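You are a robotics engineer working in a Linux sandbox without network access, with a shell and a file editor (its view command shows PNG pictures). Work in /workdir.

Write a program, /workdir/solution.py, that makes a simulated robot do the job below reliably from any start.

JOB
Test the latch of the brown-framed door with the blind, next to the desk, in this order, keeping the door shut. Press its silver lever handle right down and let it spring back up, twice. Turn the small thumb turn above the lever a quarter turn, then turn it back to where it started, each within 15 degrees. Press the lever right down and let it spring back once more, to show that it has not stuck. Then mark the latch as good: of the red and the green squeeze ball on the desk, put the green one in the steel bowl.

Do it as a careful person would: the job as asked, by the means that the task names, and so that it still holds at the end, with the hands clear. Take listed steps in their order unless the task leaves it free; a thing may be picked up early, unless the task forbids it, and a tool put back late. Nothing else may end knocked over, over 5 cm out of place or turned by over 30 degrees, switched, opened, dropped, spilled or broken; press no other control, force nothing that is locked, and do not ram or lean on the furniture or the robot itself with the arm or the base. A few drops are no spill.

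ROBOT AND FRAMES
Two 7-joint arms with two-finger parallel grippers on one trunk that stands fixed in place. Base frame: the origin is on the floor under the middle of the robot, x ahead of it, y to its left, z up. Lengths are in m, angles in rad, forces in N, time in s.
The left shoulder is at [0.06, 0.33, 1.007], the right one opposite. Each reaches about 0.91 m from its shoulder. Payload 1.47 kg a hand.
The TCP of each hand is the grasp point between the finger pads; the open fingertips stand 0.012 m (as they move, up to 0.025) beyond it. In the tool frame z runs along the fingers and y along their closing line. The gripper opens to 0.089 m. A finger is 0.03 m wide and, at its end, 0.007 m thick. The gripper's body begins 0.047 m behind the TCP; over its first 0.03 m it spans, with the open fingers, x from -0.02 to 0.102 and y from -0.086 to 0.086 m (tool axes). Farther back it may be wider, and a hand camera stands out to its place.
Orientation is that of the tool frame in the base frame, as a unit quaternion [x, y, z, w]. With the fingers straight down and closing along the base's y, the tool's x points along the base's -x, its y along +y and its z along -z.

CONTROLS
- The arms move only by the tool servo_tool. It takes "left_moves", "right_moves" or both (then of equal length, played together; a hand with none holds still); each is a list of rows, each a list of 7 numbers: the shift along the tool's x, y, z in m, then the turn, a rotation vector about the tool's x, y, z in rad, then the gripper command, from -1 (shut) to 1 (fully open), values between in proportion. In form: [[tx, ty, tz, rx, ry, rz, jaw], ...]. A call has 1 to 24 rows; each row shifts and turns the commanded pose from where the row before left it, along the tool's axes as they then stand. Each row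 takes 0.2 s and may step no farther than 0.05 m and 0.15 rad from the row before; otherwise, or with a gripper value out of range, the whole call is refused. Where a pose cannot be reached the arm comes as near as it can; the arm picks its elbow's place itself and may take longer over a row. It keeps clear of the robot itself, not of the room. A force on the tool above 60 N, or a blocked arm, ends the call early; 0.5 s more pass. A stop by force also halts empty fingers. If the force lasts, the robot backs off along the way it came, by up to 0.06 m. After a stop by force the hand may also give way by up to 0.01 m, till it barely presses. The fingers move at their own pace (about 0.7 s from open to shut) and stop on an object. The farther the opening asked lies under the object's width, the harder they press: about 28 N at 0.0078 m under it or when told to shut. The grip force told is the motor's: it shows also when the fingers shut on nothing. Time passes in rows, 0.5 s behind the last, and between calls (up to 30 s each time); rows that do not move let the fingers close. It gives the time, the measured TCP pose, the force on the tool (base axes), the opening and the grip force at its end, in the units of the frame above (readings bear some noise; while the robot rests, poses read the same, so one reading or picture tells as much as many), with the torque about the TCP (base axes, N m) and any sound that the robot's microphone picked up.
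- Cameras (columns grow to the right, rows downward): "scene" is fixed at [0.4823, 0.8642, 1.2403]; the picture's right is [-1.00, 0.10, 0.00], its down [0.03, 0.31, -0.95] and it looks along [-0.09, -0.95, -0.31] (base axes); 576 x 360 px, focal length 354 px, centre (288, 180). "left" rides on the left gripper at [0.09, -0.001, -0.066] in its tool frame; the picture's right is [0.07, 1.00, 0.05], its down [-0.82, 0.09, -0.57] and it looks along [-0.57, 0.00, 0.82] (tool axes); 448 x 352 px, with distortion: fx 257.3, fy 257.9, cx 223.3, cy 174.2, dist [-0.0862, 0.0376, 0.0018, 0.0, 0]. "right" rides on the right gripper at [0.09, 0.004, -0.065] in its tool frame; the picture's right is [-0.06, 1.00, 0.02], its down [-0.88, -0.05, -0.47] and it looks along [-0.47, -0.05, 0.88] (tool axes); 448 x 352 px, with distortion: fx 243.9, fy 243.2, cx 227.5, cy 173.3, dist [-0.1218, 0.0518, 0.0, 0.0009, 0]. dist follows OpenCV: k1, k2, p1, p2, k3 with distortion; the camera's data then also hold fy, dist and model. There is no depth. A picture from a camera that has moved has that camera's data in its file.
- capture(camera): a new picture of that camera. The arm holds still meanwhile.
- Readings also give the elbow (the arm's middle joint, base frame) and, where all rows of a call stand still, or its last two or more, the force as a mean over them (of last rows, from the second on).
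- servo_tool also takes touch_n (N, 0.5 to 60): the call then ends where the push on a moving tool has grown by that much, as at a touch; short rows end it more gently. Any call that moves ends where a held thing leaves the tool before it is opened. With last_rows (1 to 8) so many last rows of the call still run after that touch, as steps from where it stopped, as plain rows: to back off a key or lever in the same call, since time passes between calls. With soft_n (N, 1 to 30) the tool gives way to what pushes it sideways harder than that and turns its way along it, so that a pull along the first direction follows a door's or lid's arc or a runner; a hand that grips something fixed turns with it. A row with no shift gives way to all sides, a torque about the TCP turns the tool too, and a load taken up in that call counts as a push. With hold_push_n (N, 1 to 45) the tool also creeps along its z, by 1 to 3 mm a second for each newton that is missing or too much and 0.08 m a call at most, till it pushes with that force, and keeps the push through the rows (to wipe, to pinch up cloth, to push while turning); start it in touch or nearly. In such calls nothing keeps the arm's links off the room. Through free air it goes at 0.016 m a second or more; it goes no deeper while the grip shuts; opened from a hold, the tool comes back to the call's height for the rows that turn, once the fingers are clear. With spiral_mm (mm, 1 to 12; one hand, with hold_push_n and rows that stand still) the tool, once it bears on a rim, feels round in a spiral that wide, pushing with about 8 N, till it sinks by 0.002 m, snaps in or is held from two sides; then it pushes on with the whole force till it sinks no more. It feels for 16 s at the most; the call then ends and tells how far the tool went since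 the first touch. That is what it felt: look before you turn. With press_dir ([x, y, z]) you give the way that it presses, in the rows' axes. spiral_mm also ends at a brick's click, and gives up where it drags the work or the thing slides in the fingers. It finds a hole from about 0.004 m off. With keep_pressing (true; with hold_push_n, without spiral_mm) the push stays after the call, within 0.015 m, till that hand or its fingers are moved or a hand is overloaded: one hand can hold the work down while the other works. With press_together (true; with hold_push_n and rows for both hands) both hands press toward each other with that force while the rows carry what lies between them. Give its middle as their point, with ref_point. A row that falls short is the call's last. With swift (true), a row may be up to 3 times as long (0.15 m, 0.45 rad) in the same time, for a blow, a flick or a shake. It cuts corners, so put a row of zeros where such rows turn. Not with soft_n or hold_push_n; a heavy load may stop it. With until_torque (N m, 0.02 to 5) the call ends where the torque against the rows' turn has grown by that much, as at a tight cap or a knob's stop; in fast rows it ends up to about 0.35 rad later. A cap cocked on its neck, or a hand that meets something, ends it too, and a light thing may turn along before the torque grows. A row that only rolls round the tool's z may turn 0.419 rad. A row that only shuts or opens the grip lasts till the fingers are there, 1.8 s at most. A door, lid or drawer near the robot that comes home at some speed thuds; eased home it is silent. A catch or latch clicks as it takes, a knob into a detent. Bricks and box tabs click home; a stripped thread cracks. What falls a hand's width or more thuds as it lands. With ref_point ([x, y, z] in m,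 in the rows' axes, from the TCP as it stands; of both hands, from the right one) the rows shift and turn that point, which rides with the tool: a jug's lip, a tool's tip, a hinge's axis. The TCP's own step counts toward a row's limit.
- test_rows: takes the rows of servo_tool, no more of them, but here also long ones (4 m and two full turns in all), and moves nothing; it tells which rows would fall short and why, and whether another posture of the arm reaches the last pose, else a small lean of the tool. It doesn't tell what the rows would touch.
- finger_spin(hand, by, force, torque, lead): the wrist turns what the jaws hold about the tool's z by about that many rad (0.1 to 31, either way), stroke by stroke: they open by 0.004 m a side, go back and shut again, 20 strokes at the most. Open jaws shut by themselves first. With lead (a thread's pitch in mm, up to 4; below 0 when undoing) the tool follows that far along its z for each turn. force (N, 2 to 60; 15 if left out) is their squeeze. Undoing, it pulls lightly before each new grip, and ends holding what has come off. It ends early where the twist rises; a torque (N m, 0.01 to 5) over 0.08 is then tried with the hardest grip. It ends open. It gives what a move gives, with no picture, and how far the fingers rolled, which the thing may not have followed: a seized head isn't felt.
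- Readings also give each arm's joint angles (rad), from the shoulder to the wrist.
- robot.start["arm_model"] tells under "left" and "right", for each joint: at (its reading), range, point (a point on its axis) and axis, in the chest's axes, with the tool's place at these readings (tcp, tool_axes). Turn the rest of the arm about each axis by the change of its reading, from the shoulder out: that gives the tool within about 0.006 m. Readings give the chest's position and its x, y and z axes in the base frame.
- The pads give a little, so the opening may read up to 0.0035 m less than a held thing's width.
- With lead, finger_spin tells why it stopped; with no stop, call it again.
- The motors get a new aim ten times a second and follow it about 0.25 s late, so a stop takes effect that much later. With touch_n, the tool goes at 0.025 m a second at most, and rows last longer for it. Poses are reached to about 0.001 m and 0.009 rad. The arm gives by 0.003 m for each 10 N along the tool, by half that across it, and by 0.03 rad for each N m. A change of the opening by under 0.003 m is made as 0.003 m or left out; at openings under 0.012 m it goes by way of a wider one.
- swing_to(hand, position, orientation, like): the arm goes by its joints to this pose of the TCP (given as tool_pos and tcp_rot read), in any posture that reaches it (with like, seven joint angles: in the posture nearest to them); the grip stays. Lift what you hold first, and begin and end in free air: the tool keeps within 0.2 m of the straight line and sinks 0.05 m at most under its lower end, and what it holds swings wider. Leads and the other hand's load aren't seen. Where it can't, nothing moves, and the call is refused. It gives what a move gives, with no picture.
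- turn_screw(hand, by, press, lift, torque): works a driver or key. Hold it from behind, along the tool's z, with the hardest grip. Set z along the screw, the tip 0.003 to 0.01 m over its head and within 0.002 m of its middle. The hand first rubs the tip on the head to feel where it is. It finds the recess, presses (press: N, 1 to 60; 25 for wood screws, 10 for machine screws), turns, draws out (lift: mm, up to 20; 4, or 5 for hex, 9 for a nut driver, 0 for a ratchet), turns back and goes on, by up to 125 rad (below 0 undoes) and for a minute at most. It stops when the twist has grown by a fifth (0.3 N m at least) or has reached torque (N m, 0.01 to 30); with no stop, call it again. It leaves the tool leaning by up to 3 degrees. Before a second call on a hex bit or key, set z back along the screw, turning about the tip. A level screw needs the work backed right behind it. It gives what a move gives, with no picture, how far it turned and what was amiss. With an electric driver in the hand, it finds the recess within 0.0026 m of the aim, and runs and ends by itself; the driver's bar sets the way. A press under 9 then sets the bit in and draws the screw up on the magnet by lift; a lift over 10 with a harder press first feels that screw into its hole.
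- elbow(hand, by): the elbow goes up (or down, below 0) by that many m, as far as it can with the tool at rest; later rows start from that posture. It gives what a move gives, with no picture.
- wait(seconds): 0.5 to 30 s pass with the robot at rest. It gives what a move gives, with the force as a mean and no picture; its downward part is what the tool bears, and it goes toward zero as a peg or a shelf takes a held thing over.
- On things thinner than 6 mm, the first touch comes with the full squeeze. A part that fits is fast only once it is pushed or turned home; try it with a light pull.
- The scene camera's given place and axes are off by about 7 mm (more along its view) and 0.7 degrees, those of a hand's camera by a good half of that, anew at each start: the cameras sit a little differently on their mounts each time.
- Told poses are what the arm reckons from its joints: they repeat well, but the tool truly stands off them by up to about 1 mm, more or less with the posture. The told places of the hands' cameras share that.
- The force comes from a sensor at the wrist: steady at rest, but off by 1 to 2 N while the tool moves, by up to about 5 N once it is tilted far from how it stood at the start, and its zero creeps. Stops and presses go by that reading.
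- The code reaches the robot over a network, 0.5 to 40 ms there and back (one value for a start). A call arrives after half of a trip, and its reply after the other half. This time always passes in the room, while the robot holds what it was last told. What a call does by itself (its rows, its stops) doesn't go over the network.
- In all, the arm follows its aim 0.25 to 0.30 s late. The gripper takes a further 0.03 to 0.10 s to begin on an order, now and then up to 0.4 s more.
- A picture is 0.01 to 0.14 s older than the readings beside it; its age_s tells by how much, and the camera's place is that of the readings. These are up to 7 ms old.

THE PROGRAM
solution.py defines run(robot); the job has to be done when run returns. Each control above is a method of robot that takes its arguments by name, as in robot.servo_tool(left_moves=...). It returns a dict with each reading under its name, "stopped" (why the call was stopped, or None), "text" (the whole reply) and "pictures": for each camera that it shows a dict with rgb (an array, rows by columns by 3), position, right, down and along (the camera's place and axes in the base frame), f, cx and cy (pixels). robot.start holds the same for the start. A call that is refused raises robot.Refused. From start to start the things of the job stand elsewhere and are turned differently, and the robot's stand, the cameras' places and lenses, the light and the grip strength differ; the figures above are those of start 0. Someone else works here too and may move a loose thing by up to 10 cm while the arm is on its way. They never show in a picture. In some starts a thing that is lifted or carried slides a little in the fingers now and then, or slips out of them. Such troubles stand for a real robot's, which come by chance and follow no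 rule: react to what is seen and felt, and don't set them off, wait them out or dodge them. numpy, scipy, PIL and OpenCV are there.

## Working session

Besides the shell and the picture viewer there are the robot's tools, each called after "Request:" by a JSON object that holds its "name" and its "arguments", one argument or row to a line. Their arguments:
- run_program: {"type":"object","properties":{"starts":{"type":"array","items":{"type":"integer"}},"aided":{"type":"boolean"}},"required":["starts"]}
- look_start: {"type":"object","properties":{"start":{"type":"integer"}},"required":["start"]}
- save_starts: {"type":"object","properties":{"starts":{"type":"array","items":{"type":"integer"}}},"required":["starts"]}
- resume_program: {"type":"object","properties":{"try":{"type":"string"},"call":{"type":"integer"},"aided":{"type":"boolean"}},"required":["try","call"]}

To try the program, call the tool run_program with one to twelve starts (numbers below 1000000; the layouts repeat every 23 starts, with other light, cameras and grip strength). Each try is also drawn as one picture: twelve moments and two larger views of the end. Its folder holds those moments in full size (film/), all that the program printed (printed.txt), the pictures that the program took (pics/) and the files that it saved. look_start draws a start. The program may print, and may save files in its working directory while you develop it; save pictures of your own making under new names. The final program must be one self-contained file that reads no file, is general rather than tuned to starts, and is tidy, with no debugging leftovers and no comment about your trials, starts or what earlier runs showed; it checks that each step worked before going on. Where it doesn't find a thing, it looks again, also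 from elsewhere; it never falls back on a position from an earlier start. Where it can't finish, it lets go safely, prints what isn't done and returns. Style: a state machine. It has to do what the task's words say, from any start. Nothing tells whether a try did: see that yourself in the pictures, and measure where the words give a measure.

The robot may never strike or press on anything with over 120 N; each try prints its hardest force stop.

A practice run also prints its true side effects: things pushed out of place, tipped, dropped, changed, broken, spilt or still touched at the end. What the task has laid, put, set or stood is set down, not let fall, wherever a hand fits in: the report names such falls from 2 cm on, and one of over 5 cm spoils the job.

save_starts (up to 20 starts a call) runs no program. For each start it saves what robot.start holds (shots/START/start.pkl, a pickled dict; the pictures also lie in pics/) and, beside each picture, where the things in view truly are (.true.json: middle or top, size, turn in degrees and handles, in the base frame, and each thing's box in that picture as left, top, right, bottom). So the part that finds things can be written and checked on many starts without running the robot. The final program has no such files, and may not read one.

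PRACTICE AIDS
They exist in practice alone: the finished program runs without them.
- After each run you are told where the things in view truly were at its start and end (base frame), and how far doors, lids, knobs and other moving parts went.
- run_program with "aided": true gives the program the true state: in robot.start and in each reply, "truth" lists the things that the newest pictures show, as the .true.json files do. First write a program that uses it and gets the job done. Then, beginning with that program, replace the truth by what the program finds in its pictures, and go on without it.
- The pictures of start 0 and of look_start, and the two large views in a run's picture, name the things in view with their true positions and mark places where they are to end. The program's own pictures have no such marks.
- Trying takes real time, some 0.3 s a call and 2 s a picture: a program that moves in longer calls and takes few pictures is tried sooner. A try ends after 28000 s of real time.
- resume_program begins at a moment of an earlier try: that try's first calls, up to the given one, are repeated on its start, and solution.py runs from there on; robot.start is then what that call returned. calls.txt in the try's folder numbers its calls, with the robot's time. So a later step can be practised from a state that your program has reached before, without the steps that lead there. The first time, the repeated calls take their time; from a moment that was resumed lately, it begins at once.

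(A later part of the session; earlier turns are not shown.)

Request:
{"name": "run_program", "arguments": {
  "starts": [1,2,3,4,5,6,7,8]
}}

```text
start 1: the program ran to its end; ended at 271 s after 193 calls; force stops 0; side effects: none; picture: runs/008_start1/film.png
truly, at the start (base frame, m): courtyard door lever middle [0.373, -0.39, 0.928], turned to -0.0 degrees (shut 0.0, open 40.0); courtyard door thumb turn middle [0.451, -0.385, 0.988], turned to -0.0 degrees (shut 0.0, open 90.0); green squeeze ball middle [0.387, 0.227, 0.708]; steel finger bath bowl middle [0.644, 0.087, 0.702], turned -5.0 degrees; courtyard door middle [0.236, -0.615, 1.01], turned to 0.0 degrees (shut 0.0, open 80.0); door blind wand middle [0.077, -0.715, 1.536], turned to 0.0 degrees (shut 0.0, open 180.0)
truly, at the end (base frame, m): courtyard door lever middle [0.372, -0.389, 0.928], turned to -0.0 degrees (shut 0.0, open 40.0); courtyard door thumb turn middle [0.45, -0.384, 0.988], turned to 0.1 degrees (shut 0.0, open 90.0); green squeeze ball middle [0.645, 0.085, 0.712]; steel finger bath bowl middle [0.644, 0.087, 0.702], turned -5.0 degrees; red squeeze ball middle [0.489, 0.334, 0.708]
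truly, parts that move: courtyard door lever turns from 0 (shut) to 40 (open) degrees: -0 at the start, -0 to 40 on the way, -0 at the end; courtyard door thumb turn turns from 0 (shut) to 90 (open) degrees: -0 at the start, -0 to 89.8 on the way, 0.1 at the end; courtyard door turns from 0 (shut) to 80 (open) degrees: 0 at the start, 0 to 0.2 on the way, 0.1 at the end; door blind wand turns from 0 (shut) to 180 (open) degrees: 0 at the start, 0 to 0 on the way, 0 at the end; right desk drawer slides from 0 (shut) to 312 (open) mm: -0 at the start, -0 to -0 on the way, -0 at the end
-- TURN_THUMB 155.8 left
reach left 1.73 [ 0.98  0.97  0.59  1.64  0.52 -1.28 -0.72] [ 0.72 -0.7   0.  ] [0. 0. 1.]
touch 0.001775739413452766
turned None [-0.2  0.6  0.2] [ 0.16  0.08 -0.28] 0.0073 0.0073 1
Quarter turn of the thumb turn: turned by 90 degrees.
-- RETURN_THUMB 182.4 left
turned None [0.1 0.5 0.3] [ 0.21  0.13 -0.03] 0.0073 0.0073 1
Turning the thumb turn back: seen 0 degrees from where it started.
-- PRESS_LEVER 192.0 left
reach left 1.65 [ 1.77  1.   -0.58  1.59  0.55 -0.81  0.12] [ 0.55 -0.84  0.  ] [0. 0. 1.]
    [ 78.3  -6.1 -11.8] 14.4 12.3 -4.5 12.0 0
    [ 77.1  -6.2 -19. ] 19.6 15.9 -7.3 14.5 0
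    [ 75.2  -6.1 -25.9] 24.8 19.2 -9.4 16.5 0
    [ 73.2  -6.2 -31.6] 29.1 20.7 -9.1 19.1 0
    [ 70.9  -5.8 -38. ] 33.9 23.9 -11.1 21.5 0
    [ 69.8  -5.7 -40. ] 35.5 25.3 -11.0 23.7 0
    [ 69.1  -5.8 -41.9] 36.9 26.7 -10.8 26.2 0
    [ 68.  -6. -45.] 39.1 29.2 -12.8 27.8 0
    [ 66.8  -5.2 -49.1] 41.9 28.7 -10.1 28.2 1
    [ 66.2  -5.3 -50.1] 42.7 31.7 -10.5 31.9 0
    [ 66.2  -5.4 -50.1] 42.7 35.9 -11.4 36.8 0
Last press of the lever: stop felt at 43 degrees and 36 N, seen back at -3 degrees.
-- LEAVE_DOOR 211.2 left
-- FIND_THINGS 218.6 left
reach left 1.79 [ 1.98  0.82 -2.14  2.22  0.7   1.48  1.95] [ 0.01 -0.03 -1.  ] [-0.72  0.69 -0.03]
reach left 1.76 [ 2.27  0.15 -0.87  2.67  1.84 -0.96 -0.47] [ 0.84  0.13 -0.52] [0.51 0.07 0.85]
Green ball at [0.388 0.228 0.706], bowl's rim at [0.646 0.086 0.719].
0.028079144240638287 0.05953487688392219 Thing(centre=array([0.48707075, 0.33164748, 0.71603333]), size=np.float64(0.027596942932450078))
-- PICK_BALL 234.2 left
reach left 1.75 [ 2.12  0.8  -1.83  2.59  0.92  1.05  1.92] [ 0.  0. -1.] [-0.68  0.73  0.  ]
ball Thing(centre=array([0.38764071, 0.22350093, 0.70610068]), size=np.float64(0.028079144240638287)) [0.38650695 0.22470321 0.70976082]
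ball Thing(centre=array([0.38856771, 0.22304599, 0.70610068]), size=np.float64(0.028079144240638287)) [0.38715103 0.22443146 0.70911207]
grip 0.0432 3.7 [-0.1  0.4  1.3]
-- CARRY_BALL 255.9 left
bowl 0.5620707283797647 [0.64692858 0.08228167 0.71926794] [0.64781828 0.08117684 0.71722215]
-- SET_BALL_DOWN 260.3 left
lowered 0.0004993399078300209 stopped in row 20 (left hand): the force on the tool changed by as much as was asked; the commanded pose now lies on the row's line, as far along as the tool got [0.  0.1 2.1]
-- CHECK_BALL 269.5 left
The ball lies 24 mm from the middle of the bowl.
Done: the latch is tested and the green ball lies in the bowl.

start 2: the program ran to its end; ended at 211 s after 158 calls; force stops 0; side effects: none; picture: runs/008_start2/film.png
truly, at the start (base frame, m): courtyard door lever middle [0.377, -0.595, 1.117], turned to -0.0 degrees (shut 0.0, open 40.0); courtyard door thumb turn middle [0.466, -0.593, 1.189], turned to -0.0 degrees (shut 0.0, open 90.0); green squeeze ball middle [0.431, 0.098, 0.851]; steel finger bath bowl middle [0.808, -0.06, 0.846], turned -124.0 degrees
truly, at the end (base frame, m): green squeeze ball middle [0.812, -0.061, 0.855]; steel finger bath bowl middle [0.808, -0.06, 0.846], turned -124.0 degrees; red squeeze ball middle [0.553, 0.213, 0.851]
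truly, parts that move: courtyard door lever turns from 0 (shut) to 40 (open) degrees: -0 at the start, -0 to 40 on the way, -0 at the end; courtyard door thumb turn turns from 0 (shut) to 90 (open) degrees: -0 at the start, -0 to 89.9 on the way, -0 at the end; courtyard door turns from 0 (shut) to 80 (open) degrees: 0 at the start, 0 to 0 on the way, 0 at the end; right desk drawer slides from 0 (shut) to 351 (open) mm: 0 at the start, 0 to 0 on the way, 0 at the end
  0.26 -1.25] [ 0.5  -0.87  0.  ] [0. 0. 1.]
    [ 84.9  -5.8 -23. ] 20.9 7.9 0.4 3.4 0
    [ 83.8  -5.7 -27.2] 23.7 8.8 -0.7 3.4 0
    [ 83.   -5.3 -30.8] 26.1 9.2 -1.0 3.6 0
    [ 81.5  -5.5 -34.4] 28.6 9.7 -0.3 3.8 0
    [ 80.3  -5.6 -37.6] 30.8 10.5 -2.7 4.4 0
    [ 79.4  -5.6 -40. ] 32.4 11.5 -2.4 4.0 0
    [ 79.   -5.7 -41.3] 33.3 11.3 -2.5 4.6 0
    [ 78.   -5.8 -42.7] 34.4 12.1 -2.8 4.9 0
    [ 77.2  -5.9 -44.9] 35.9 12.3 -2.1 4.7 0
    [ 76.5  -5.6 -46.1] 36.8 13.9 -4.2 5.2 0
    [ 75.6  -5.7 -48. ] 38.1 13.5 -2.0 5.2 0
    [ 74.7  -5.8 -49.4] 39.2 13.9 -2.3 5.6 0
    [ 73.7  -5.7 -50.7] 40.2 14.1 -1.8 5.9 0
    [ 73.2  -5.8 -52.5] 41.3 15.2 -3.7 6.2 1
    [ 72.4  -5.9 -54. ] 42.4 15.4 -3.1 6.6 0
    [ 72.2  -5.7 -54.7] 42.8 18.9 -2.7 7.8 0
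    [ 72.2  -5.9 -54.8] 42.8 24.3 -1.4 9.8 0
Last press of the lever: stop felt at 43 degrees and 24 N, seen back at -3 degrees.
-- LEAVE_DOOR 143.6 right
-- FIND_THINGS 147.0 right
reach left 1.8 [-0.5  -0.59  0.49  2.41  1.35  0.96 -1.58] [ 0.55 -0.64 -0.54] [ 0.32 -0.43  0.84]
reach left 1.85 [ 0.43  0.25  0.18  1.26 -0.01  1.55 -2.53] [ 0.05 -0.07 -1.  ] [-1.   -0.01 -0.05]
Green ball at [0.434 0.098 0.857], bowl's rim at [ 0.81  -0.06   0.878].
0.031101832087472855 0.06211119924391845 Thing(centre=array([0.55506415, 0.21747017, 0.84605366]), size=np.float64(0.032455601252073675))
-- PICK_BALL 161.0 right
off right [ 1.761  1.316 -2.142  2.232  1.854  0.506 -0.37 ] [ 1.583  1.575 -2.229  2.255  1.934  0.778 -0.251]
off right [ 1.761  1.251 -1.796  1.899  1.546  0.717 -0.258] [ 1.611  1.652 -2.053  1.907  1.84   1.11  -0.208]
reach right 1.21 [ 1.8   0.97 -1.6   1.48  0.97  1.64  2.58] [ 0.  0. -1.] [-0.66 -0.75  0.  ]
ball Thing(centre=array([0.43041108, 0.09938629, 0.85723309]), size=np.float64(0.031101832087472855)) [0.43081756 0.09986973 0.85570174]
ball Thing(centre=array([0.42952902, 0.09836094, 0.85723309]), size=np.float64(0.031101832087472855)) [0.43149755 0.10056811 0.85264344]
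grip 0.05 3.9 [0.2 0.2 0.9]
-- CARRY_BALL 193.9 right
bowl 0.5643112985166326 [ 0.80638206 -0.05910207  0.8780769 ] [ 0.81326418 -0.05657602  0.87402101]
-- SET_BALL_DOWN 199.4 right
lowered 9.332751005786122e-05 stopped in row 21 (right hand): the force on the tool changed by as much as was asked; the commanded pose now lies on the row's line, as far along as the tool got [-0.2 -0.8  2.1]
-- CHECK_BALL 209.1 right
The ball lies 5 mm from the middle of the bowl.
Done: the latch is tested and the green ball lies in the bowl.

start 3: the program ran to its end; ended at 173 s after 130 calls; force stops 0; side effects: none; picture: runs/008_start3/film.png
truly, at the start (base frame, m): courtyard door lever middle [0.386, -0.321, 0.939], turned to -0.0 degrees (shut 0.0, open 40.0); courtyard door thumb turn middle [0.465, -0.309, 1.0], turned to -0.0 degrees (shut 0.0, open 90.0); green squeeze ball middle [0.345, 0.305, 0.716]; steel finger bath bowl middle [0.448, 0.251, 0.711], turned -112.0 degrees; courtyard door middle [0.268, -0.562, 1.023], turned to 0.0 degrees (shut 0.0, open 80.0)
truly, at the end (base frame, m): courtyard door lever middle [0.386, -0.321, 0.939], turned to -0.0 degrees (shut 0.0, open 40.0); green squeeze ball middle [0.449, 0.258, 0.72]; steel finger bath bowl middle [0.448, 0.252, 0.711], turned -112.0 degrees; red squeeze ball middle [0.439, 0.423, 0.716]; right desk drawer middle [0.496, 0.463, 0.616], slid to -0.0 (shut 0.0, open 0.317)
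truly, parts that move: courtyard door lever turns from 0 (shut) to 40 (open) degrees: -0 at the start, -0 to 40 on the way, -0 at the end; courtyard door thumb turn turns from 0 (shut) to 90 (open) degrees: -0 at the start, -0 to 89.9 on the way, -0 at the end; courtyard door turns from 0 (shut) to 80 (open) degrees: 0 at the start, 0 to 0 on the way, 0 at the end; right desk drawer slides from 0 (shut) to 317 (open) mm: -0 at the start, -0 to -0 on the way, -0 at the end
75 -1.2  -0.34] [ 0.78 -0.62  0.  ] [0. 0. 1.]
touch 0.0005183583324202216
turned None [-3.3 -0.6  0.4] [0.05 0.07 0.21] 0.0076 0.0076 1
Quarter turn of the thumb turn: turned by 90 degrees.
-- RETURN_THUMB 92.7 left
turned None [-2.2  0.9  0.6] [-0.06 -0.07  0.09] 0.0076 0.0076 1
Turning the thumb turn back: seen 0 degrees from where it started.
-- PRESS_LEVER 102.3 left
reach left 1.74 [ 1.64  0.8  -0.33  1.81  0.61 -0.98 -0.1 ] [ 0.63 -0.78  0.  ] [0. 0. 1.]
    [ 77.   -5.1 -22.6] 22.2 2.6 -0.9 1.3 0
    [ 75.6  -5.1 -27.5] 25.8 2.4 -1.1 0.8 0
    [ 74.5  -5.2 -30.8] 28.2 2.7 -1.0 1.2 0
    [ 73.2  -5.  -34. ] 30.7 2.9 -0.5 1.6 0
    [ 72.2  -5.1 -36.7] 32.7 2.9 -1.0 1.5 0
    [ 70.9  -4.9 -39. ] 34.6 3.0 -0.7 1.3 0
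    [ 70.2  -4.8 -41.1] 36.1 3.2 -0.1 1.3 0
    [ 69.3  -4.6 -42.2] 37.1 3.4 -0.3 1.8 0
    [ 68.4  -4.6 -44.5] 38.8 4.2 -2.0 1.9 0
    [ 67.4  -4.4 -46.3] 40.2 4.1 -1.9 2.1 1
    [ 66.1  -4.6 -48.1] 41.8 3.8 -0.9 2.5 0
    [ 65.9  -4.5 -48.3] 41.9 6.8 -1.1 5.5 0
    [ 65.9  -4.7 -48.3] 41.9 12.3 -2.2 9.5 0
Last press of the lever: stop felt at 42 degrees and 12 N, seen back at -6 degrees.
-- LEAVE_DOOR 120.4 left
-- FIND_THINGS 124.1 left
reach left 1.74 [ 1.46  1.59 -2.6   2.48  0.7   2.11  1.31] [ 0.04  0.02 -1.  ] [-0.85  0.52 -0.03]
reach left 1.72 [ 1.59 -1.24 -0.74  2.49 -0.69  1.78 -1.59] [-0.03  0.03 -1.  ] [-0.93 -0.38  0.01]
Green ball at [0.338 0.308 0.727], bowl's rim at [0.438 0.256 0.743].
0.027790139209805997 0.055013555075888496 Thing(centre=array([0.42771174, 0.42402255, 0.72724621]), size=np.float64(0.028091956187228866))
-- PICK_BALL 144.2 left
reach left 1.87 [ 1.38 -1.43 -1.16  2.72 -1.13  1.6  -2.22] [ 0.  0. -1.] [-1.    0.08  0.  ]
ball Thing(centre=array([0.33803577, 0.30941607, 0.72725855]), size=np.float64(0.027790139209805997)) [0.34019221 0.309121   0.72239801]
ball Thing(centre=array([0.33506298, 0.30975434, 0.72725855]), size=np.float64(0.027790139209805997)) [0.33992211 0.30901796 0.71980172]
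grip 0.0416 4.1 [-0.1 -0.2  1.5]
-- CARRY_BALL 159.1 left
bowl 0.5508515436019734 [0.43925929 0.25678912 0.74253122] [0.44929529 0.25419429 0.72833101]
-- SET_BALL_DOWN 161.7 left
lowered 0.0015414710730888848 stopped in row 19 (left hand): the force on the tool changed by as much as was asked; the commanded pose now lies on the row's line, as far along as the tool got [-0.5 -0.2  2.4]
-- CHECK_BALL 170.8 left
The ball lies 3 mm from the middle of the bowl.
Done: the latch is tested and the green ball lies in the bowl.

start 4: the program ran to its end; ended at 174 s after 126 calls; force stops 0; side effects: none; picture: runs/008_start4/film.png
truly, at the start (base frame, m): courtyard door lever middle [0.265, -0.444, 1.147], turned to -0.0 degrees (shut 0.0, open 40.0); courtyard door thumb turn middle [0.355, -0.45, 1.221], turned to -0.0 degrees (shut 0.0, open 90.0); green squeeze ball middle [0.381, 0.251, 0.872]; steel finger bath bowl middle [0.687, 0.014, 0.869], turned 52.0 degrees; red squeeze ball middle [0.514, 0.356, 0.872]; courtyard door middle [0.073, -0.676, 1.249], turned to 0.0 degrees (shut 0.0, open 80.0)
truly, at the end (base frame, m): courtyard door lever middle [0.265, -0.444, 1.147], turned to -0.0 degrees (shut 0.0, open 40.0); courtyard door thumb turn middle [0.355, -0.45, 1.221], turned to 0.1 degrees (shut 0.0, open 90.0); green squeeze ball middle [0.673, 0.019, 0.877]; steel finger bath bowl middle [0.68, 0.012, 0.869], turned 56.0 degrees; red squeeze ball middle [0.514, 0.356, 0.872]
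truly, parts that move: courtyard door lever turns from 0 (shut) to 40 (open) degrees: -0 at the start, -0 to 40 on the way, -0 at the end; courtyard door thumb turn turns from 0 (shut) to 90 (open) degrees: -0 at the start, -0 to 89.8 on the way, 0.1 at the end; courtyard door turns from 0 (shut) to 80 (open) degrees: 0 at the start, 0 to 0 on the way, 0 at the end
of the lever: stop felt at 43 degrees and 15 N, seen back at -6 degrees.
-- TURN_THUMB 78.1 left
reach left 1.96 [ 0.59  0.41  0.99  1.6  -2.19  0.76  1.94] [ 0.62 -0.78  0.  ] [0. 0. 1.]
touch 0.004156133392187089
turned None [-2.6 -1.6  0.4] [ 0.08  0.23 -0.28] 0.0087 0.0087 1
Quarter turn of the thumb turn: turned by 90 degrees.
-- RETURN_THUMB 94.4 left
turned None [-3.   0.3  0.4] [ 0.1   0.14 -0.3 ] 0.0087 0.0087 1
Turning the thumb turn back: seen 0 degrees from where it started.
-- PRESS_LEVER 104.1 left
reach left 1.54 [ 0.8   0.62  0.94  1.36 -2.3   0.62  1.85] [ 0.44 -0.9   0.  ] [0. 0. 1.]
    [ 87.5  -5.6 -25. ] 21.7 3.7 -1.5 2.2 0
    [ 86.4  -5.4 -30.5] 25.2 3.5 -0.2 2.4 0
    [ 84.   -5.  -36.5] 29.2 4.4 -1.7 2.8 0
    [ 81.8  -5.  -42.1] 32.9 5.0 -2.0 3.3 0
    [ 80.6  -5.1 -44.5] 34.6 5.0 -1.9 3.9 0
    [ 79.2  -5.  -47.6] 36.7 5.5 -2.1 4.3 0
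    [ 77.3  -4.9 -50.9] 39.0 5.4 -1.4 4.4 0
    [ 75.5  -5.  -54.1] 41.3 6.0 -1.5 4.9 1
    [ 74.4  -5.  -55.7] 42.5 7.7 -1.0 6.9 0
    [ 74.3  -5.1 -55.8] 42.6 12.1 0.5 11.2 0
Last press of the lever: stop felt at 43 degrees and 12 N, seen back at -5 degrees.
-- LEAVE_DOOR 119.6 left
-- FIND_THINGS 125.5 left
reach left 1.85 [-0.15 -0.33 -0.35  2.26 -2.15 -1.18  1.4 ] [ 0.53 -0.66 -0.52] [ 0.36 -0.38  0.85]
reach left 1.84 [ 0.59 -0.82  0.29  2.65 -0.77  0.75  1.38] [ 0.83  0.03 -0.56] [0.56 0.07 0.83]
Green ball at [0.385 0.252 0.868], bowl's rim at [0.696 0.016 0.897].
0.03227841387517344 0.06188866060836176 Thing(centre=array([0.51274626, 0.35816711, 0.88254912]), size=np.float64(0.031847713709298744))
-- PICK_BALL 138.5 left
reach left 1.43 [-1.02 -0.94  0.89  2.33  0.67  1.53  2.49] [ 0.  0. -1.] [-0.97  0.23  0.  ]
ball Thing(centre=array([0.37892007, 0.24808685, 0.86821333]), size=np.float64(0.03227841387517344)) [0.37527917 0.24924308 0.87791615]
ball Thing(centre=array([0.38175132, 0.24763163, 0.86821333]), size=np.float64(0.03227841387517344)) [0.37636472 0.24896151 0.87671392]
grip 0.052 4.2 [0.1 0.1 1.3]
-- CARRY_BALL 156.3 left
bowl 0.5648919307995444 [0.68326757 0.01213176 0.89652367] [0.68345779 0.01201897 0.89635137]
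-- SET_BALL_DOWN 162.4 left
lowered 0.0029866623381586965 stopped in row 21 (left hand): the force on the tool changed by as much as was asked; the commanded pose now lies on the row's line, as far along as the tool got [-0.2  0.   1.7]
-- CHECK_BALL 172.3 left
The ball lies 4 mm from the middle of the bowl.
Done: the latch is tested and the green ball lies in the bowl.

start 5: the program ran to its end; ended at 167 s after 123 calls; force stops 0; side effects: none; picture: runs/008_start5/film.png
truly, at the start (base frame, m): courtyard door lever middle [0.293, -0.424, 1.165], turned to -0.0 degrees (shut 0.0, open 40.0); courtyard door thumb turn middle [0.383, -0.423, 1.239], turned to -0.0 degrees (shut 0.0, open 90.0); green squeeze ball middle [0.359, 0.271, 0.889]; steel finger bath bowl middle [0.56, 0.014, 0.886], turned -120.0 degrees; red squeeze ball middle [0.483, 0.384, 0.889]; courtyard door middle [0.12, -0.666, 1.267], turned to 0.0 degrees (shut 0.0, open 80.0)
truly, at the end (base frame, m): courtyard door lever middle [0.293, -0.424, 1.165], turned to -0.0 degrees (shut 0.0, open 40.0); courtyard door thumb turn middle [0.383, -0.423, 1.239], turned to -0.0 degrees (shut 0.0, open 90.0); green squeeze ball middle [0.577, 0.009, 0.893]; steel finger bath bowl middle [0.561, 0.014, 0.886], turned -120.0 degrees; courtyard door middle [0.12, -0.666, 1.267], turned to 0.0 degrees (shut 0.0, open 80.0); red squeeze ball middle [0.483, 0.384, 0.889]
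truly, parts that move: courtyard door lever turns from 0 (shut) to 40 (open) degrees: -0 at the start, -0 to 40 on the way, -0 at the end; courtyard door thumb turn turns from 0 (shut) to 90 (open) degrees: -0 at the start, -0 to 88.9 on the way, -0 at the end; courtyard door turns from 0 (shut) to 80 (open) degrees: 0 at the start, 0 to 0.1 on the way, 0 at the end; right desk drawer slides from 0 (shut) to 353 (open) mm: 0 at the start, 0 to 0 on the way, 0 at the end
left
reach left 1.97 [ 0.59  0.37  0.93  1.58 -2.13  0.75  1.93] [ 0.67 -0.74  0.  ] [0.01 0.01 1.  ]
touch -0.0053735097485412475
turned None [-0.1  2.9  0.8] [-0.03 -0.07 -0.04] 0.0087 0.0087 1
Quarter turn of the thumb turn: turned by 89 degrees.
-- RETURN_THUMB 90.7 left
turned None [ 0.2 -0.1  0.1] [ 0.01 -0.02 -0.05] 0.0087 0.0087 1
Turning the thumb turn back: seen 1 degrees from where it started.
-- PRESS_LEVER 100.2 left
reach left 1.87 [ 0.77  0.6   0.94  1.34 -2.24  0.63  1.81] [ 0.49 -0.87  0.  ] [0. 0. 1.]
    [ 85.6  -5.1 -25.9] 22.7 2.7 0.2 1.2 0
    [ 85.   -5.1 -29.8] 25.1 2.8 0.2 0.8 0
    [ 83.9  -4.8 -33.1] 27.3 3.3 0.0 1.2 0
    [ 82.7  -4.8 -36.4] 29.5 3.3 0.1 1.6 0
    [ 80.8  -4.6 -40.4] 32.3 3.5 -0.3 2.1 0
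    [ 79.5  -4.7 -43.3] 34.3 3.8 0.2 1.9 0
    [ 78.2  -4.8 -45.6] 36.0 3.9 0.3 1.9 0
    [ 77.2  -4.8 -47.6] 37.4 4.1 0.3 2.1 0
    [ 76.8  -4.7 -49. ] 38.3 4.5 -1.3 3.0 0
    [ 75.1  -4.5 -51.7] 40.3 4.6 -1.1 3.1 1
    [ 74.9  -4.7 -52.5] 40.7 7.8 0.6 5.8 0
    [ 74.9  -4.9 -52.5] 40.7 11.6 1.7 9.4 0
Last press of the lever: stop felt at 41 degrees and 12 N, seen back at -3 degrees.
-- LEAVE_DOOR 117.3 left
-- FIND_THINGS 122.5 left
reach left 1.83 [ 0.36 -0.41 -0.01  1.79 -0.1   1.78  2.59] [ 0.02  0.09 -1.  ] [-0.64  0.77  0.06]
reach left 1.88 [ 1.05 -1.04  0.19  2.74 -0.97  1.11  1.53] [ 0.9   0.   -0.44] [0.44 0.04 0.9 ]
Green ball at [0.366 0.272 0.896], bowl's rim at [0.565 0.007 0.905].
0.030903907525055636 0.06815102216155594 Thing(centre=array([0.49743636, 0.38426481, 0.86568722]), size=np.float64(0.03288841270193382))
-- PICK_BALL 133.2 left
reach left 1.76 [ 0.31 -0.58 -0.1   2.37 -0.05  1.35  2.67] [ 0.  0. -1.] [-0.76  0.65  0.  ]
ball Thing(centre=array([0.36453284, 0.27323223, 0.8958392 ]), size=np.float64(0.030903907525055636)) [0.3664284  0.27155053 0.88968385]
ball Thing(centre=array([0.36202001, 0.27511097, 0.8958392 ]), size=np.float64(0.030903907525055636)) [0.3663735  0.2712385  0.88654475]
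grip 0.0487 4.9 [-0.1  0.   1.5]
-- CARRY_BALL 151.7 left
bowl 0.5194494757362504 [0.57155376 0.00757269 0.9047734 ] [0.57357399 0.00411114 0.89849169]
-- SET_BALL_DOWN 156.4 left
lowered 0.003660815816970975 stopped in row 20 (left hand): the force on the tool changed by as much as was asked; the commanded pose now lies on the row's line, as far along as the tool got [-0.3 -0.1  2.2]
-- CHECK_BALL 165.8 left
The ball lies 9 mm from the middle of the bowl.
Done: the latch is tested and the green ball lies in the bowl.

start 6: the program ran to its end; ended at 180 s after 127 calls; force stops 0; side effects: none; picture: runs/008_start6/film.png
truly, at the start (base frame, m): courtyard door lever middle [0.313, -0.453, 1.127], turned to -0.0 degrees (shut 0.0, open 40.0); courtyard door thumb turn middle [0.401, -0.449, 1.198], turned to -0.0 degrees (shut 0.0, open 90.0); green squeeze ball middle [0.348, 0.232, 0.858]; steel finger bath bowl middle [0.532, 0.208, 0.854], turned 13.0 degrees; red squeeze ball middle [0.465, 0.348, 0.858]; courtyard door middle [0.153, -0.698, 1.226], turned to 0.0 degrees (shut 0.0, open 80.0)
truly, at the end (base frame, m): courtyard door lever middle [0.313, -0.453, 1.127], turned to -0.0 degrees (shut 0.0, open 40.0); courtyard door thumb turn middle [0.401, -0.449, 1.198], turned to -0.0 degrees (shut 0.0, open 90.0); green squeeze ball middle [0.538, 0.205, 0.862]; steel finger bath bowl middle [0.532, 0.208, 0.854], turned 13.0 degrees; red squeeze ball middle [0.465, 0.348, 0.858]; courtyard door middle [0.153, -0.698, 1.226], turned to 0.0 degrees (shut 0.0, open 80.0)
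truly, parts that move: courtyard door lever turns from 0 (shut) to 40 (open) degrees: -0 at the start, -0 to 40 on the way, -0 at the end; courtyard door thumb turn turns from 0 (shut) to 90 (open) degrees: -0 at the start, -0 to 90 on the way, -0 at the end; courtyard door turns from 0 (shut) to 80 (open) degrees: 0 at the start, 0 to 0 on the way, 0 at the end; right desk drawer slides from 0 (shut) to 347 (open) mm: 0 at the start, 0 to 0 on the way, 0 at the end
rees.
-- TURN_THUMB 79.9 left
reach left 1.97 [ 0.91  0.4   0.58  1.53 -2.11  0.77  2.  ] [ 0.71 -0.71  0.  ] [0. 0. 1.]
touch 0.007768877206895601
turned None [-0.1 -1.   3.2] [ 0.37  0.48 -0.1 ] 0.0085 0.0085 1
Quarter turn of the thumb turn: turned by 90 degrees.
-- RETURN_THUMB 96.3 left
turned None [-1.7 -2.7  3. ] [ 0.3   0.26 -0.13] 0.0085 0.0085 1
Turning the thumb turn back: seen -1 degrees from where it started.
-- PRESS_LEVER 106.0 left
reach left 1.54 [ 0.99  0.63  0.63  1.25 -2.22  0.61  1.91] [ 0.53 -0.84  0.  ] [0. 0. 1.]
    [ 84.6  -6.  -18.8] 18.4 5.6 -1.5 7.2 0
    [ 82.6  -6.  -27.5] 24.2 6.8 -1.1 8.3 0
    [ 79.5  -6.1 -35.8] 30.0 7.8 -1.1 9.5 0
    [ 78.2  -5.7 -39.6] 32.6 7.9 -0.4 10.4 0
    [ 76.4  -5.8 -43.2] 35.2 9.4 -3.2 11.4 0
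    [ 73.9  -5.7 -47.7] 38.6 10.1 -3.3 11.3 0
    [ 72.5  -5.7 -50.7] 40.7 11.0 -3.0 12.8 0
    [ 70.6  -5.6 -54. ] 43.1 11.8 -2.0 14.0 1
    [ 70.5  -5.7 -54.1] 43.2 16.1 -0.6 18.7 0
Last press of the lever: stop felt at 43 degrees and 16 N, seen back at -1 degrees.
-- LEAVE_DOOR 121.4 left
-- FIND_THINGS 127.4 left
reach left 1.83 [ 0.61 -0.93 -0.7   2.47 -2.64 -1.    1.76] [ 0.35 -0.81 -0.47] [ 0.15 -0.45  0.88]
reach left 1.8 [ 1.04 -1.05  0.33  2.75 -0.77  1.42  1.61] [ 0.82  0.27 -0.5 ] [0.49 0.12 0.86]
reach left 1.93 [ 1.23 -1.28 -0.26  2.47 -0.8   1.44  0.73] [ 0.65 -0.12 -0.75] [ 0.72 -0.21  0.66]
Green ball at [0.345 0.233 0.863], bowl's rim at [0.533 0.208 0.877].
0.030849259029021917 0.06328110208019362 Thing(centre=array([0.46283153, 0.34629272, 0.86118399]), size=np.float64(0.03100268305540782))
-- PICK_BALL 143.2 left
reach left 1.81 [ 1.76 -1.26 -0.86  2.39 -0.83  1.78 -2.26] [ 0.  0. -1.] [-0.95  0.32  0.  ]
ball Thing(centre=array([0.34762627, 0.23312851, 0.86326169]), size=np.float64(0.030849259029021917)) [0.34541877 0.23371489 0.86819871]
ball Thing(centre=array([0.3471978 , 0.23312311, 0.86326169]), size=np.float64(0.030849259029021917)) [0.34558371 0.23358257 0.86572357]
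grip 0.0485 4.5 [-0.2  0.1  1.3]
-- CARRY_BALL 164.9 left
bowl 0.5213050564515516 [0.53615699 0.2039033  0.87748761] [0.5384189  0.20334435 0.87419905]
-- SET_BALL_DOWN 168.4 left
lowered 0.001938404134139926 stopped in row 21 (left hand): the force on the tool changed by as much as was asked; the commanded pose now lies on the row's line, as far along as the tool got [0.  0.1 2.1]
-- CHECK_BALL 177.7 left
The ball lies 3 mm from the middle of the bowl.
Done: the latch is tested and the green ball lies in the bowl.

start 7: the program ran to its end; ended at 169 s after 124 calls; force stops 0; side effects: none; picture: runs/008_start7/film.png
truly, at the start (base frame, m): courtyard door lever middle [0.567, -0.694, 1.102], turned to -0.0 degrees (shut 0.0, open 40.0); courtyard door thumb turn middle [0.653, -0.68, 1.172], turned to -0.0 degrees (shut 0.0, open 90.0); green squeeze ball middle [0.523, -0.012, 0.841]; steel finger bath bowl middle [0.734, -0.065, 0.835], turned -31.0 degrees
truly, at the end (base frame, m): courtyard door thumb turn middle [0.652, -0.68, 1.172], turned to 0.2 degrees (shut 0.0, open 90.0); green squeeze ball middle [0.75, -0.057, 0.844]; steel finger bath bowl middle [0.734, -0.065, 0.835], turned -31.0 degrees; red squeeze ball middle [0.625, 0.117, 0.841]; right desk drawer middle [0.688, 0.16, 0.726], slid to 0.0 (shut 0.0, open 0.346)
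truly, parts that move: courtyard door lever turns from 0 (shut) to 40 (open) degrees: -0 at the start, -0 to 40 on the way, -0 at the end; courtyard door thumb turn turns from 0 (shut) to 90 (open) degrees: -0 at the start, -0 to 89.8 on the way, 0.2 at the end; courtyard door turns from 0 (shut) to 80 (open) degrees: 0 at the start, 0 to 0.1 on the way, 0.1 at the end; right desk drawer slides from 0 (shut) to 346 (open) mm: 0 at the start, 0 to 0 on the way, 0 at the end
 seen back at -2 degrees.
-- TURN_THUMB 69.7 right
reach right 1.97 [-1.8   0.54  1.69  2.34  0.56 -1.09 -0.9 ] [ 0.78 -0.63  0.  ] [0. 0. 1.]
touch -0.00381610981024947
turned None [1.1 1.3 1.5] [-0.11 -0.13 -0.07] 0.0085 0.0085 1
Quarter turn of the thumb turn: turned by 90 degrees.
-- RETURN_THUMB 85.5 right
turned None [ 1.1 -0.7 -0.3] [ 0.13  0.18 -0.07] 0.0085 0.0085 1
Turning the thumb turn back: seen 0 degrees from where it started.
-- PRESS_LEVER 95.0 right
reach right 1.93 [-2.1   0.66  1.75  2.37  0.37 -0.93 -0.91] [ 0.78 -0.63  0.  ] [0. 0. 1.]
    [ 83.7  -5.5 -20. ] 19.3 7.8 -0.2 6.0 0
    [ 81.9  -5.8 -27. ] 24.1 9.7 -3.0 6.4 0
    [ 80.1  -5.7 -32.1] 27.7 10.3 -2.7 7.6 0
    [ 77.7  -5.5 -38.6] 32.2 12.5 -4.4 7.9 0
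    [ 76.6  -5.3 -41.5] 34.2 12.9 -4.1 7.8 0
    [ 75.1  -5.5 -43.8] 36.1 13.8 -4.9 8.3 0
    [ 74.1  -5.4 -45.7] 37.5 14.5 -4.9 9.0 0
    [ 72.9  -5.4 -48. ] 39.2 15.5 -5.6 9.5 1
    [ 71.7  -5.1 -50.1] 40.7 15.6 -4.8 10.1 0
    [ 72.   -4.8 -50.7] 40.9 20.4 -6.2 12.6 0
Last press of the lever: stop felt at 41 degrees and 20 N, seen back at -2 degrees.
-- LEAVE_DOOR 111.1 right
-- FIND_THINGS 116.0 right
reach left 1.85 [ 1.56 -0.71 -1.09  2.42  0.42  0.11 -1.14] [ 0.5  -0.76 -0.42] [ 0.22 -0.35  0.91]
reach left 1.86 [ 1.24  0.21 -0.04  1.96  1.78 -0.98 -1.15] [ 0.89 -0.04 -0.45] [ 0.45 -0.03  0.89]
Green ball at [ 0.52  -0.014  0.847], bowl's rim at [ 0.734 -0.07   0.858].
0.030130840112987563 0.06266957082017859 Thing(centre=array([0.62380058, 0.11231203, 0.84388298]), size=np.float64(0.03069349031443907))
-- PICK_BALL 126.2 right
reach right 1.46 [-0.35  1.23  1.83  1.52 -1.23  1.83 -2.47] [ 0.  0. -1.] [-0.82 -0.57  0.  ]
ball Thing(centre=array([ 0.52057768, -0.01046346,  0.84714482]), size=np.float64(0.030130840112987563)) [ 0.52156832 -0.00978787  0.84444235]
ball Thing(centre=array([ 0.51881509, -0.01181129,  0.84714482]), size=np.float64(0.030130840112987563)) [ 0.52238124 -0.009589    0.8408375 ]
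grip 0.0474 4.4 [0.2 0.1 1.3]
-- CARRY_BALL 154.3 right
bowl 0.4890009649243805 [ 0.73825629 -0.06168686  0.85750553] [ 0.74260024 -0.05988711  0.85282964]
-- SET_BALL_DOWN 158.1 right
lowered 0.00043708400060804564 stopped in row 20 (right hand): the force on the tool changed by as much as was asked; the commanded pose now lies on the row's line, as far along as the tool got [0.2 0.6 1.8]
-- CHECK_BALL 167.4 right
The ball lies 12 mm from the middle of the bowl.
Done: the latch is tested and the green ball lies in the bowl.

start 8: the program ran to its end; ended at 172 s after 129 calls; force stops 0; side effects: none; picture: runs/008_start8/film.png
truly, at the start (base frame, m): courtyard door lever middle [0.469, -0.675, 1.124], turned to -0.0 degrees (shut 0.0, open 40.0); courtyard door thumb turn middle [0.557, -0.669, 1.196], turned to -0.0 degrees (shut 0.0, open 90.0); green squeeze ball middle [0.487, 0.011, 0.856]; steel finger bath bowl middle [0.699, -0.107, 0.853], turned 124.0 degrees; courtyard door middle [0.316, -0.925, 1.224], turned to 0.0 degrees (shut 0.0, open 80.0)
truly, at the end (base frame, m): courtyard door lever middle [0.469, -0.675, 1.124], turned to -0.0 degrees (shut 0.0, open 40.0); courtyard door thumb turn middle [0.557, -0.669, 1.196], turned to 0.0 degrees (shut 0.0, open 90.0); green squeeze ball middle [0.697, -0.1, 0.861]; steel finger bath bowl middle [0.701, -0.104, 0.853], turned 125.0 degrees; courtyard door middle [0.316, -0.925, 1.224], turned to 0.0 degrees (shut 0.0, open 80.0); red squeeze ball middle [0.601, 0.13, 0.856]
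truly, parts that move: courtyard door lever turns from 0 (shut) to 40 (open) degrees: -0 at the start, -0 to 40 on the way, -0 at the end; courtyard door thumb turn turns from 0 (shut) to 90 (open) degrees: -0 at the start, -0 to 90 on the way, 0 at the end; courtyard door turns from 0 (shut) to 80 (open) degrees: 0 at the start, 0 to 0 on the way, 0 at the end; right desk drawer slides from 0 (shut) to 347 (open) mm: 0 at the start, 0 to 0 on the way, 0 at the end
uch 0.010074416780789835
turned None [ 0.5 -5.1  3.2] [ 0.4   0.39 -1.18] 0.0084 0.0084 1
Quarter turn of the thumb turn: turned by 90 degrees.
-- RETURN_THUMB 91.3 right
turned None [-1.3 -5.9  4.7] [ 1.07  1.19 -0.05] 0.0084 0.0084 1
Turning the thumb turn back: seen 0 degrees from where it started.
-- PRESS_LEVER 101.3 right
reach right 1.87 [-2.24 -0.76  0.89  2.61 -0.71 -1.09  1.09] [ 0.72 -0.69  0.  ] [0. 0. 1.]
    [ 85.1  -5.1 -26.1] 22.8 1.9 -0.0 0.2 0
    [ 83.9  -5.2 -30. ] 25.4 2.0 -0.6 0.4 0
    [ 82.7  -5.  -33.6] 27.8 2.1 -0.5 0.5 0
    [ 81.   -5.  -37.4] 30.5 2.4 -0.4 0.6 0
    [ 80.3  -4.9 -39.4] 31.9 2.2 -0.5 0.6 0
    [ 79.5  -4.5 -40.9] 32.9 2.7 0.0 0.5 0
    [ 78.2  -4.5 -42.6] 34.3 2.8 -0.5 0.6 0
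    [ 77.7  -4.  -44.4] 35.4 2.4 0.2 0.4 0
    [ 76.9  -4.3 -46.3] 36.7 2.4 -0.4 0.6 0
    [ 75.7  -4.4 -48.3] 38.2 2.6 -0.5 0.6 0
    [ 74.8  -4.3 -49.9] 39.4 2.8 -0.1 0.6 1
    [ 73.6  -4.3 -51. ] 40.4 3.8 -0.6 1.0 0
    [ 73.4  -4.3 -51.2] 40.6 5.8 -0.3 2.5 0
    [ 73.5  -4.3 -51.6] 40.8 8.8 -0.7 4.3 0
Last press of the lever: stop felt at 41 degrees and 9 N, seen back at -1 degrees.
-- LEAVE_DOOR 120.4 right
-- FIND_THINGS 125.4 right
reach left 1.84 [-0.06 -0.11 -0.04  2.16 -1.86 -0.94  1.28] [ 0.49 -0.73 -0.47] [ 0.24 -0.4   0.88]
reach left 1.88 [ 0.27 -0.36  0.67  2.32 -1.02  0.66  1.61] [ 0.86 -0.04 -0.5 ] [ 0.5  -0.05  0.86]
Green ball at [0.483 0.011 0.85 ], bowl's rim at [ 0.698 -0.109  0.877].
0.03152118171459266 0.06228274409908674 Thing(centre=array([0.59968858, 0.1328821 , 0.85156342]), size=np.float64(0.03206071298730783))
-- PICK_BALL 137.6 right
reach left 1.42 [-1.45 -1.19  1.29  1.65  1.16  1.8   2.44] [ 0.  0. -1.] [-0.8  0.6  0. ]
ball Thing(centre=array([0.49296373, 0.01258389, 0.85003757]), size=np.float64(0.03152118171459266)) [0.48885477 0.01504326 0.86003723]
ball Thing(centre=array([0.49382762, 0.01009664, 0.85003757]), size=np.float64(0.03152118171459266)) [0.48876979 0.01386195 0.85893678]
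grip 0.0504 4.3 [-0.2 -0.6  0.6]
-- CARRY_BALL 156.2 left
bowl 0.6015399559873837 [ 0.70646882 -0.10650909  0.8767146 ] [ 0.70035954 -0.10299717  0.8810721 ]
-- SET_BALL_DOWN 160.1 left
lowered 0.0037491687198396573 stopped in row 21 (left hand): the force on the tool changed by as much as was asked; the commanded pose now lies on the row's line, as far along as the tool got [-0.1 -0.2  1.5]
-- CHECK_BALL 169.6 left
The ball lies 4 mm from the middle of the bowl.
Done: the latch is tested and the green ball lies in the bowl.
```

```bash
cd /workdir/runs; for d in 008_start*; do echo == $d; grep -E "^[A-Z_]+:|^refused|^off|^rough|^Thumb|^\{|^touch" $d/printed.txt | cut -c1-260; done; grep -v "^    " 008_start1/printed.txt | head -40 | cut -c1-200
```

```text
== 008_start1
rough Thing(centre=array([ 0.42847425, -0.40871338,  0.98238385]), size=np.float64(0.06431755940438046)) -44.0
{'left': np.float64(1.2176831460352124), 'right': np.float64(1.046898577336371)}
Thumb turn at [ 0.425  -0.3924  0.9878], standing at 0 degrees; the door faces -43.8 degrees.
PRESS_LEVER: the lever's stop was not felt (17 N at 31 degrees)
{'left': np.float64(1.7136679617802901), 'right': np.float64(0.9776155864813929)}
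Thumb turn at [ 0.4255 -0.3923  0.9874], standing at 0 degrees; the door faces -44.3 degrees.
PRESS_LEVER: the lever's stop was not felt (17 N at 30 degrees)
{'left': np.float64(1.7266569075378), 'right': np.float64(0.7091716621323677)}
Thumb turn at [ 0.4257 -0.3929  0.9875], standing at 0 degrees; the door faces -44.1 degrees.
touch 0.001775739413452766
== 008_start2
rough Thing(centre=array([ 0.43638129, -0.61839732,  1.19379881]), size=np.float64(0.07380681859514798)) -46.75
{'left': -inf, 'right': np.float64(1.3871143477789243)}
Thumb turn at [ 0.4369 -0.6026  1.19  ], standing at 0 degrees; the door faces -47.3 degrees.
touch -0.00033703955095360687
off right [ 1.761  1.316 -2.142  2.232  1.854  0.506 -0.37 ] [ 1.583  1.575 -2.229  2.255  1.934  0.778 -0.251]
off right [ 1.761  1.251 -1.796  1.899  1.546  0.717 -0.258] [ 1.611  1.652 -2.053  1.907  1.84   1.11  -0.208]
== 008_start3
off left [ 2.026 -1.129 -0.691  2.251 -0.813  1.276 -2.904] [ 2.537 -1.5   -0.604  2.197 -1.194  1.757 -2.65 ]
rough Thing(centre=array([ 0.43705032, -0.29711343,  1.00943226]), size=np.float64(0.05941481080912872)) -38.75
{'left': np.float64(1.4061054742809431), 'right': np.float64(1.2876508228324657)}
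off right [ 0.969 -0.86   0.494  1.538 -0.147  2.248  1.991] [ 0.444 -1.077  0.413  1.543  0.064  2.229  1.536]
Thumb turn at [ 0.4413 -0.3195  0.9999], standing at 0 degrees; the door faces -38.6 degrees.
refused it found no way there; nothing moved left [ 1.607  0.457 -0.3    2.311  0.731 -1.087 -0.557] [ 1.641  0.804 -0.341  1.81   0.605 -0.974 -0.094]
touch 0.0005183583324202216
== 008_start4
rough Thing(centre=array([ 0.32327117, -0.45305455,  1.21925413]), size=np.float64(0.07472634104086415)) -52.0
{'left': np.float64(1.3556390286763407), 'right': np.float64(0.8802779556088016)}
Thumb turn at [ 0.323  -0.4528  1.2225], standing at 0 degrees; the door faces -51.5 degrees.
touch 0.004156133392187089
== 008_start5
rough Thing(centre=array([ 0.35956519, -0.42529248,  1.23976809]), size=np.float64(0.07426155728964673)) -47.5
{'left': np.float64(1.535667232498825), 'right': np.float64(1.2187863770451492)}
off left [ 0.857  0.038  0.312  1.784 -2.11   0.155  0.817] [ 0.513  0.043  0.664  1.787 -2.112  0.163  0.804]
Thumb turn at [ 0.3551 -0.4365  1.2376], standing at -1 degrees; the door faces -48.1 degrees.
touch -0.0053735097485412475
== 008_start6
rough Thing(centre=array([ 0.37087005, -0.45301243,  1.2027961 ]), size=np.float64(0.07304397559128506)) -45.0
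{'left': np.float64(1.3920962883139343), 'right': np.float64(0.8321253955961712)}
off right [ 0.447 -0.927 -0.271  1.141  0.265  2.114 -2.581] [ 0.844 -0.983 -0.065  1.151 -0.067  2.079 -2.285]
Thumb turn at [ 0.3674 -0.4517  1.1999], standing at 0 degrees; the door faces -45.1 degrees.
touch 0.007768877206895601
== 008_start7
off left [ 1.911 -1.29  -0.674  2.402 -0.913  0.993 -2.847] [ 2.311 -1.579 -0.607  2.359 -1.237  1.392 -2.656]
rough Thing(centre=array([ 0.63596222, -0.69751079,  1.17951325]), size=np.float64(0.07158441133135793)) -38.0
{'left': -inf, 'right': np.float64(1.6411747811622968)}
off right [-1.398 -0.934  0.681  2.007  1.255  0.976  0.045] [-1.748 -1.167  0.641  1.991  1.539  1.327 -0.006]
off right [-1.248 -0.623  0.887  2.152  1.454  0.25  -0.628] [-1.957 -1.393  0.858  2.183  1.942  1.116 -0.5  ]
off right [-1.95  -1.152  1.14   2.304  2.34   0.553 -1.389] [-2.166 -1.619  1.075  2.374  2.344  0.905 -0.994]
Thumb turn at [ 0.6294 -0.6951  1.1712], standing at 0 degrees; the door faces -38.8 degrees.
touch -0.00381610981024947
== 008_start8
rough Thing(centre=array([ 0.52051075, -0.6539667 ,  1.20203095]), size=np.float64(0.07116363466867684)) -43.75
{'left': -inf, 'right': np.float64(1.69062286630504)}
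off right [-0.384 -0.569 -0.073  1.869 -0.848  1.428  1.974] [-1.318 -0.68   0.407  1.926 -0.314  1.138  1.613]
off right [-0.342 -0.606  0.073  2.166 -1.213  1.148  1.92 ] [-1.349 -0.882  0.609  2.249 -0.471  0.638  1.474]
Thumb turn at [ 0.524  -0.6699  1.1968], standing at 0 degrees; the door faces -43.8 degrees.
off right [-1.761 -0.843  0.822  2.709 -0.459 -0.756  0.958] [-2.237 -1.262  0.858  2.605 -0.796 -1.075  1.637]
touch 0.010074416780789835
-- FIND_DOOR 0.0 left
reach left 1.82 [-0.45  0.86  2.55  1.31 -1.14  1.99 -2.63] [ 0.32 -0.43 -0.85] [-0.53  0.66 -0.53]
reach left 1.77 [-0.53  1.6   2.61  2.16 -1.18  1.84 -2.72] [ 0.13 -0.57 -0.82] [-0.19  0.79 -0.58]
rough Thing(centre=array([ 0.42847425, -0.40871338,  0.98238385]), size=np.float64(0.06431755940438046)) -44.0
-- MEASURE_LATCH 11.2 left
{'left': np.float64(1.2176831460352124), 'right': np.float64(1.046898577336371)}
reach left 1.68 [ 0.2   1.42  1.47  2.02  0.13 -1.08 -1.45] [ 0.44 -0.89 -0.1 ] [ 0.04 -0.09  1.  ]
Thumb turn at [ 0.425  -0.3924  0.9878], standing at 0 degrees; the door faces -43.8 degrees.
-- PRESS_LEVER 38.3 left
reach left 1.51 [-1.36 -1.01  2.55  1.59  0.56 -0.8   0.13] [ 0.55 -0.83  0.  ] [0. 0. 1.]
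PRESS_LEVER: the lever's stop was not felt (17 N at 31 degrees)
-- MEASURE_LATCH 68.2 left
{'left': np.float64(1.7136679617802901), 'right': np.float64(0.9776155864813929)}
reach left 1.8 [-1.66 -0.66  2.64  2.11 -0.07 -1.05  0.33] [ 0.44 -0.89 -0.1 ] [ 0.04 -0.09  1.  ]
Thumb turn at [ 0.4255 -0.3923  0.9874], standing at 0 degrees; the door faces -44.3 degrees.
-- PRESS_LEVER 83.6 left
reach left 1.71 [-1.38 -1.    2.57  1.6   0.54 -0.82  0.12] [ 0.55 -0.84  0.  ] [0. 0. 1.]
First press of the lever: stop felt at 43 degrees and 33 N, seen back at -4 degrees.
-- PRESS_LEVER 104.1 left
reach left 1.76 [-1.38 -1.    2.57  1.6   0.54 -0.82  0.12] [ 0.55 -0.84  0.  ] [0. 0. 1.]
PRESS_LEVER: the lever's stop was not felt (17 N at 30 degrees)
-- MEASURE_LATCH 120.5 left
{'left': np.float64(1.7266569075378), 'right': np.float64(0.7091716621323677)}
reach left 1.82 [-1.65 -0.67  2.63  2.1  -0.09 -1.06  0.35] [ 0.43 -0.9  -0.1 ] [ 0.04 -0.09  1.  ]
Thumb turn at [ 0.4257 -0.3929  0.9875], standing at 0 degrees; the door faces -44.1 degrees.
-- PRESS_LEVER 135.7 left
reach left 1.69 [-1.37 -1.01  2.55  1.6   0.55 -0.81  0.13] [ 0.55 -0.84  0.  ] [0. 0. 1.]
Second press of the lever: stop felt at 43 degrees and 35 N, seen back at -3 degrees.
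-- TURN_THUMB 155.8 left
reach left 1.73 [ 0.98  0.97  0.59  1.64  0.52 -1.28 -0.72] [ 0.72 -0.7   0.  ] [0. 0. 1.]
touch 0.001775739413452766
turned None [-0.2  0.6  0.2] [ 0.16  0.08 -0.28] 0.0073 0.0073 1
Quarter turn of the thumb turn: turned by 90 degrees.
-- RETURN_THUMB 182.4 left
turned None [0.1 0.5 0.3] [ 0.21  0.13 -0.03] 0.0073 0.0073 1
Turning the thumb turn back: seen 0 degrees from where it started.
-- PRESS_LEVER 192.0 left
reach left 1.65 [ 1.77  1.   -0.58  1.59  0.55 -0.81  0.12] [ 0.55 -0.84  0.  ] [0. 0. 1.]
Last press of the lever: stop felt at 43 degrees and 36 N, seen back at -3 degrees.
-- LEAVE_DOOR 211.2 left
```

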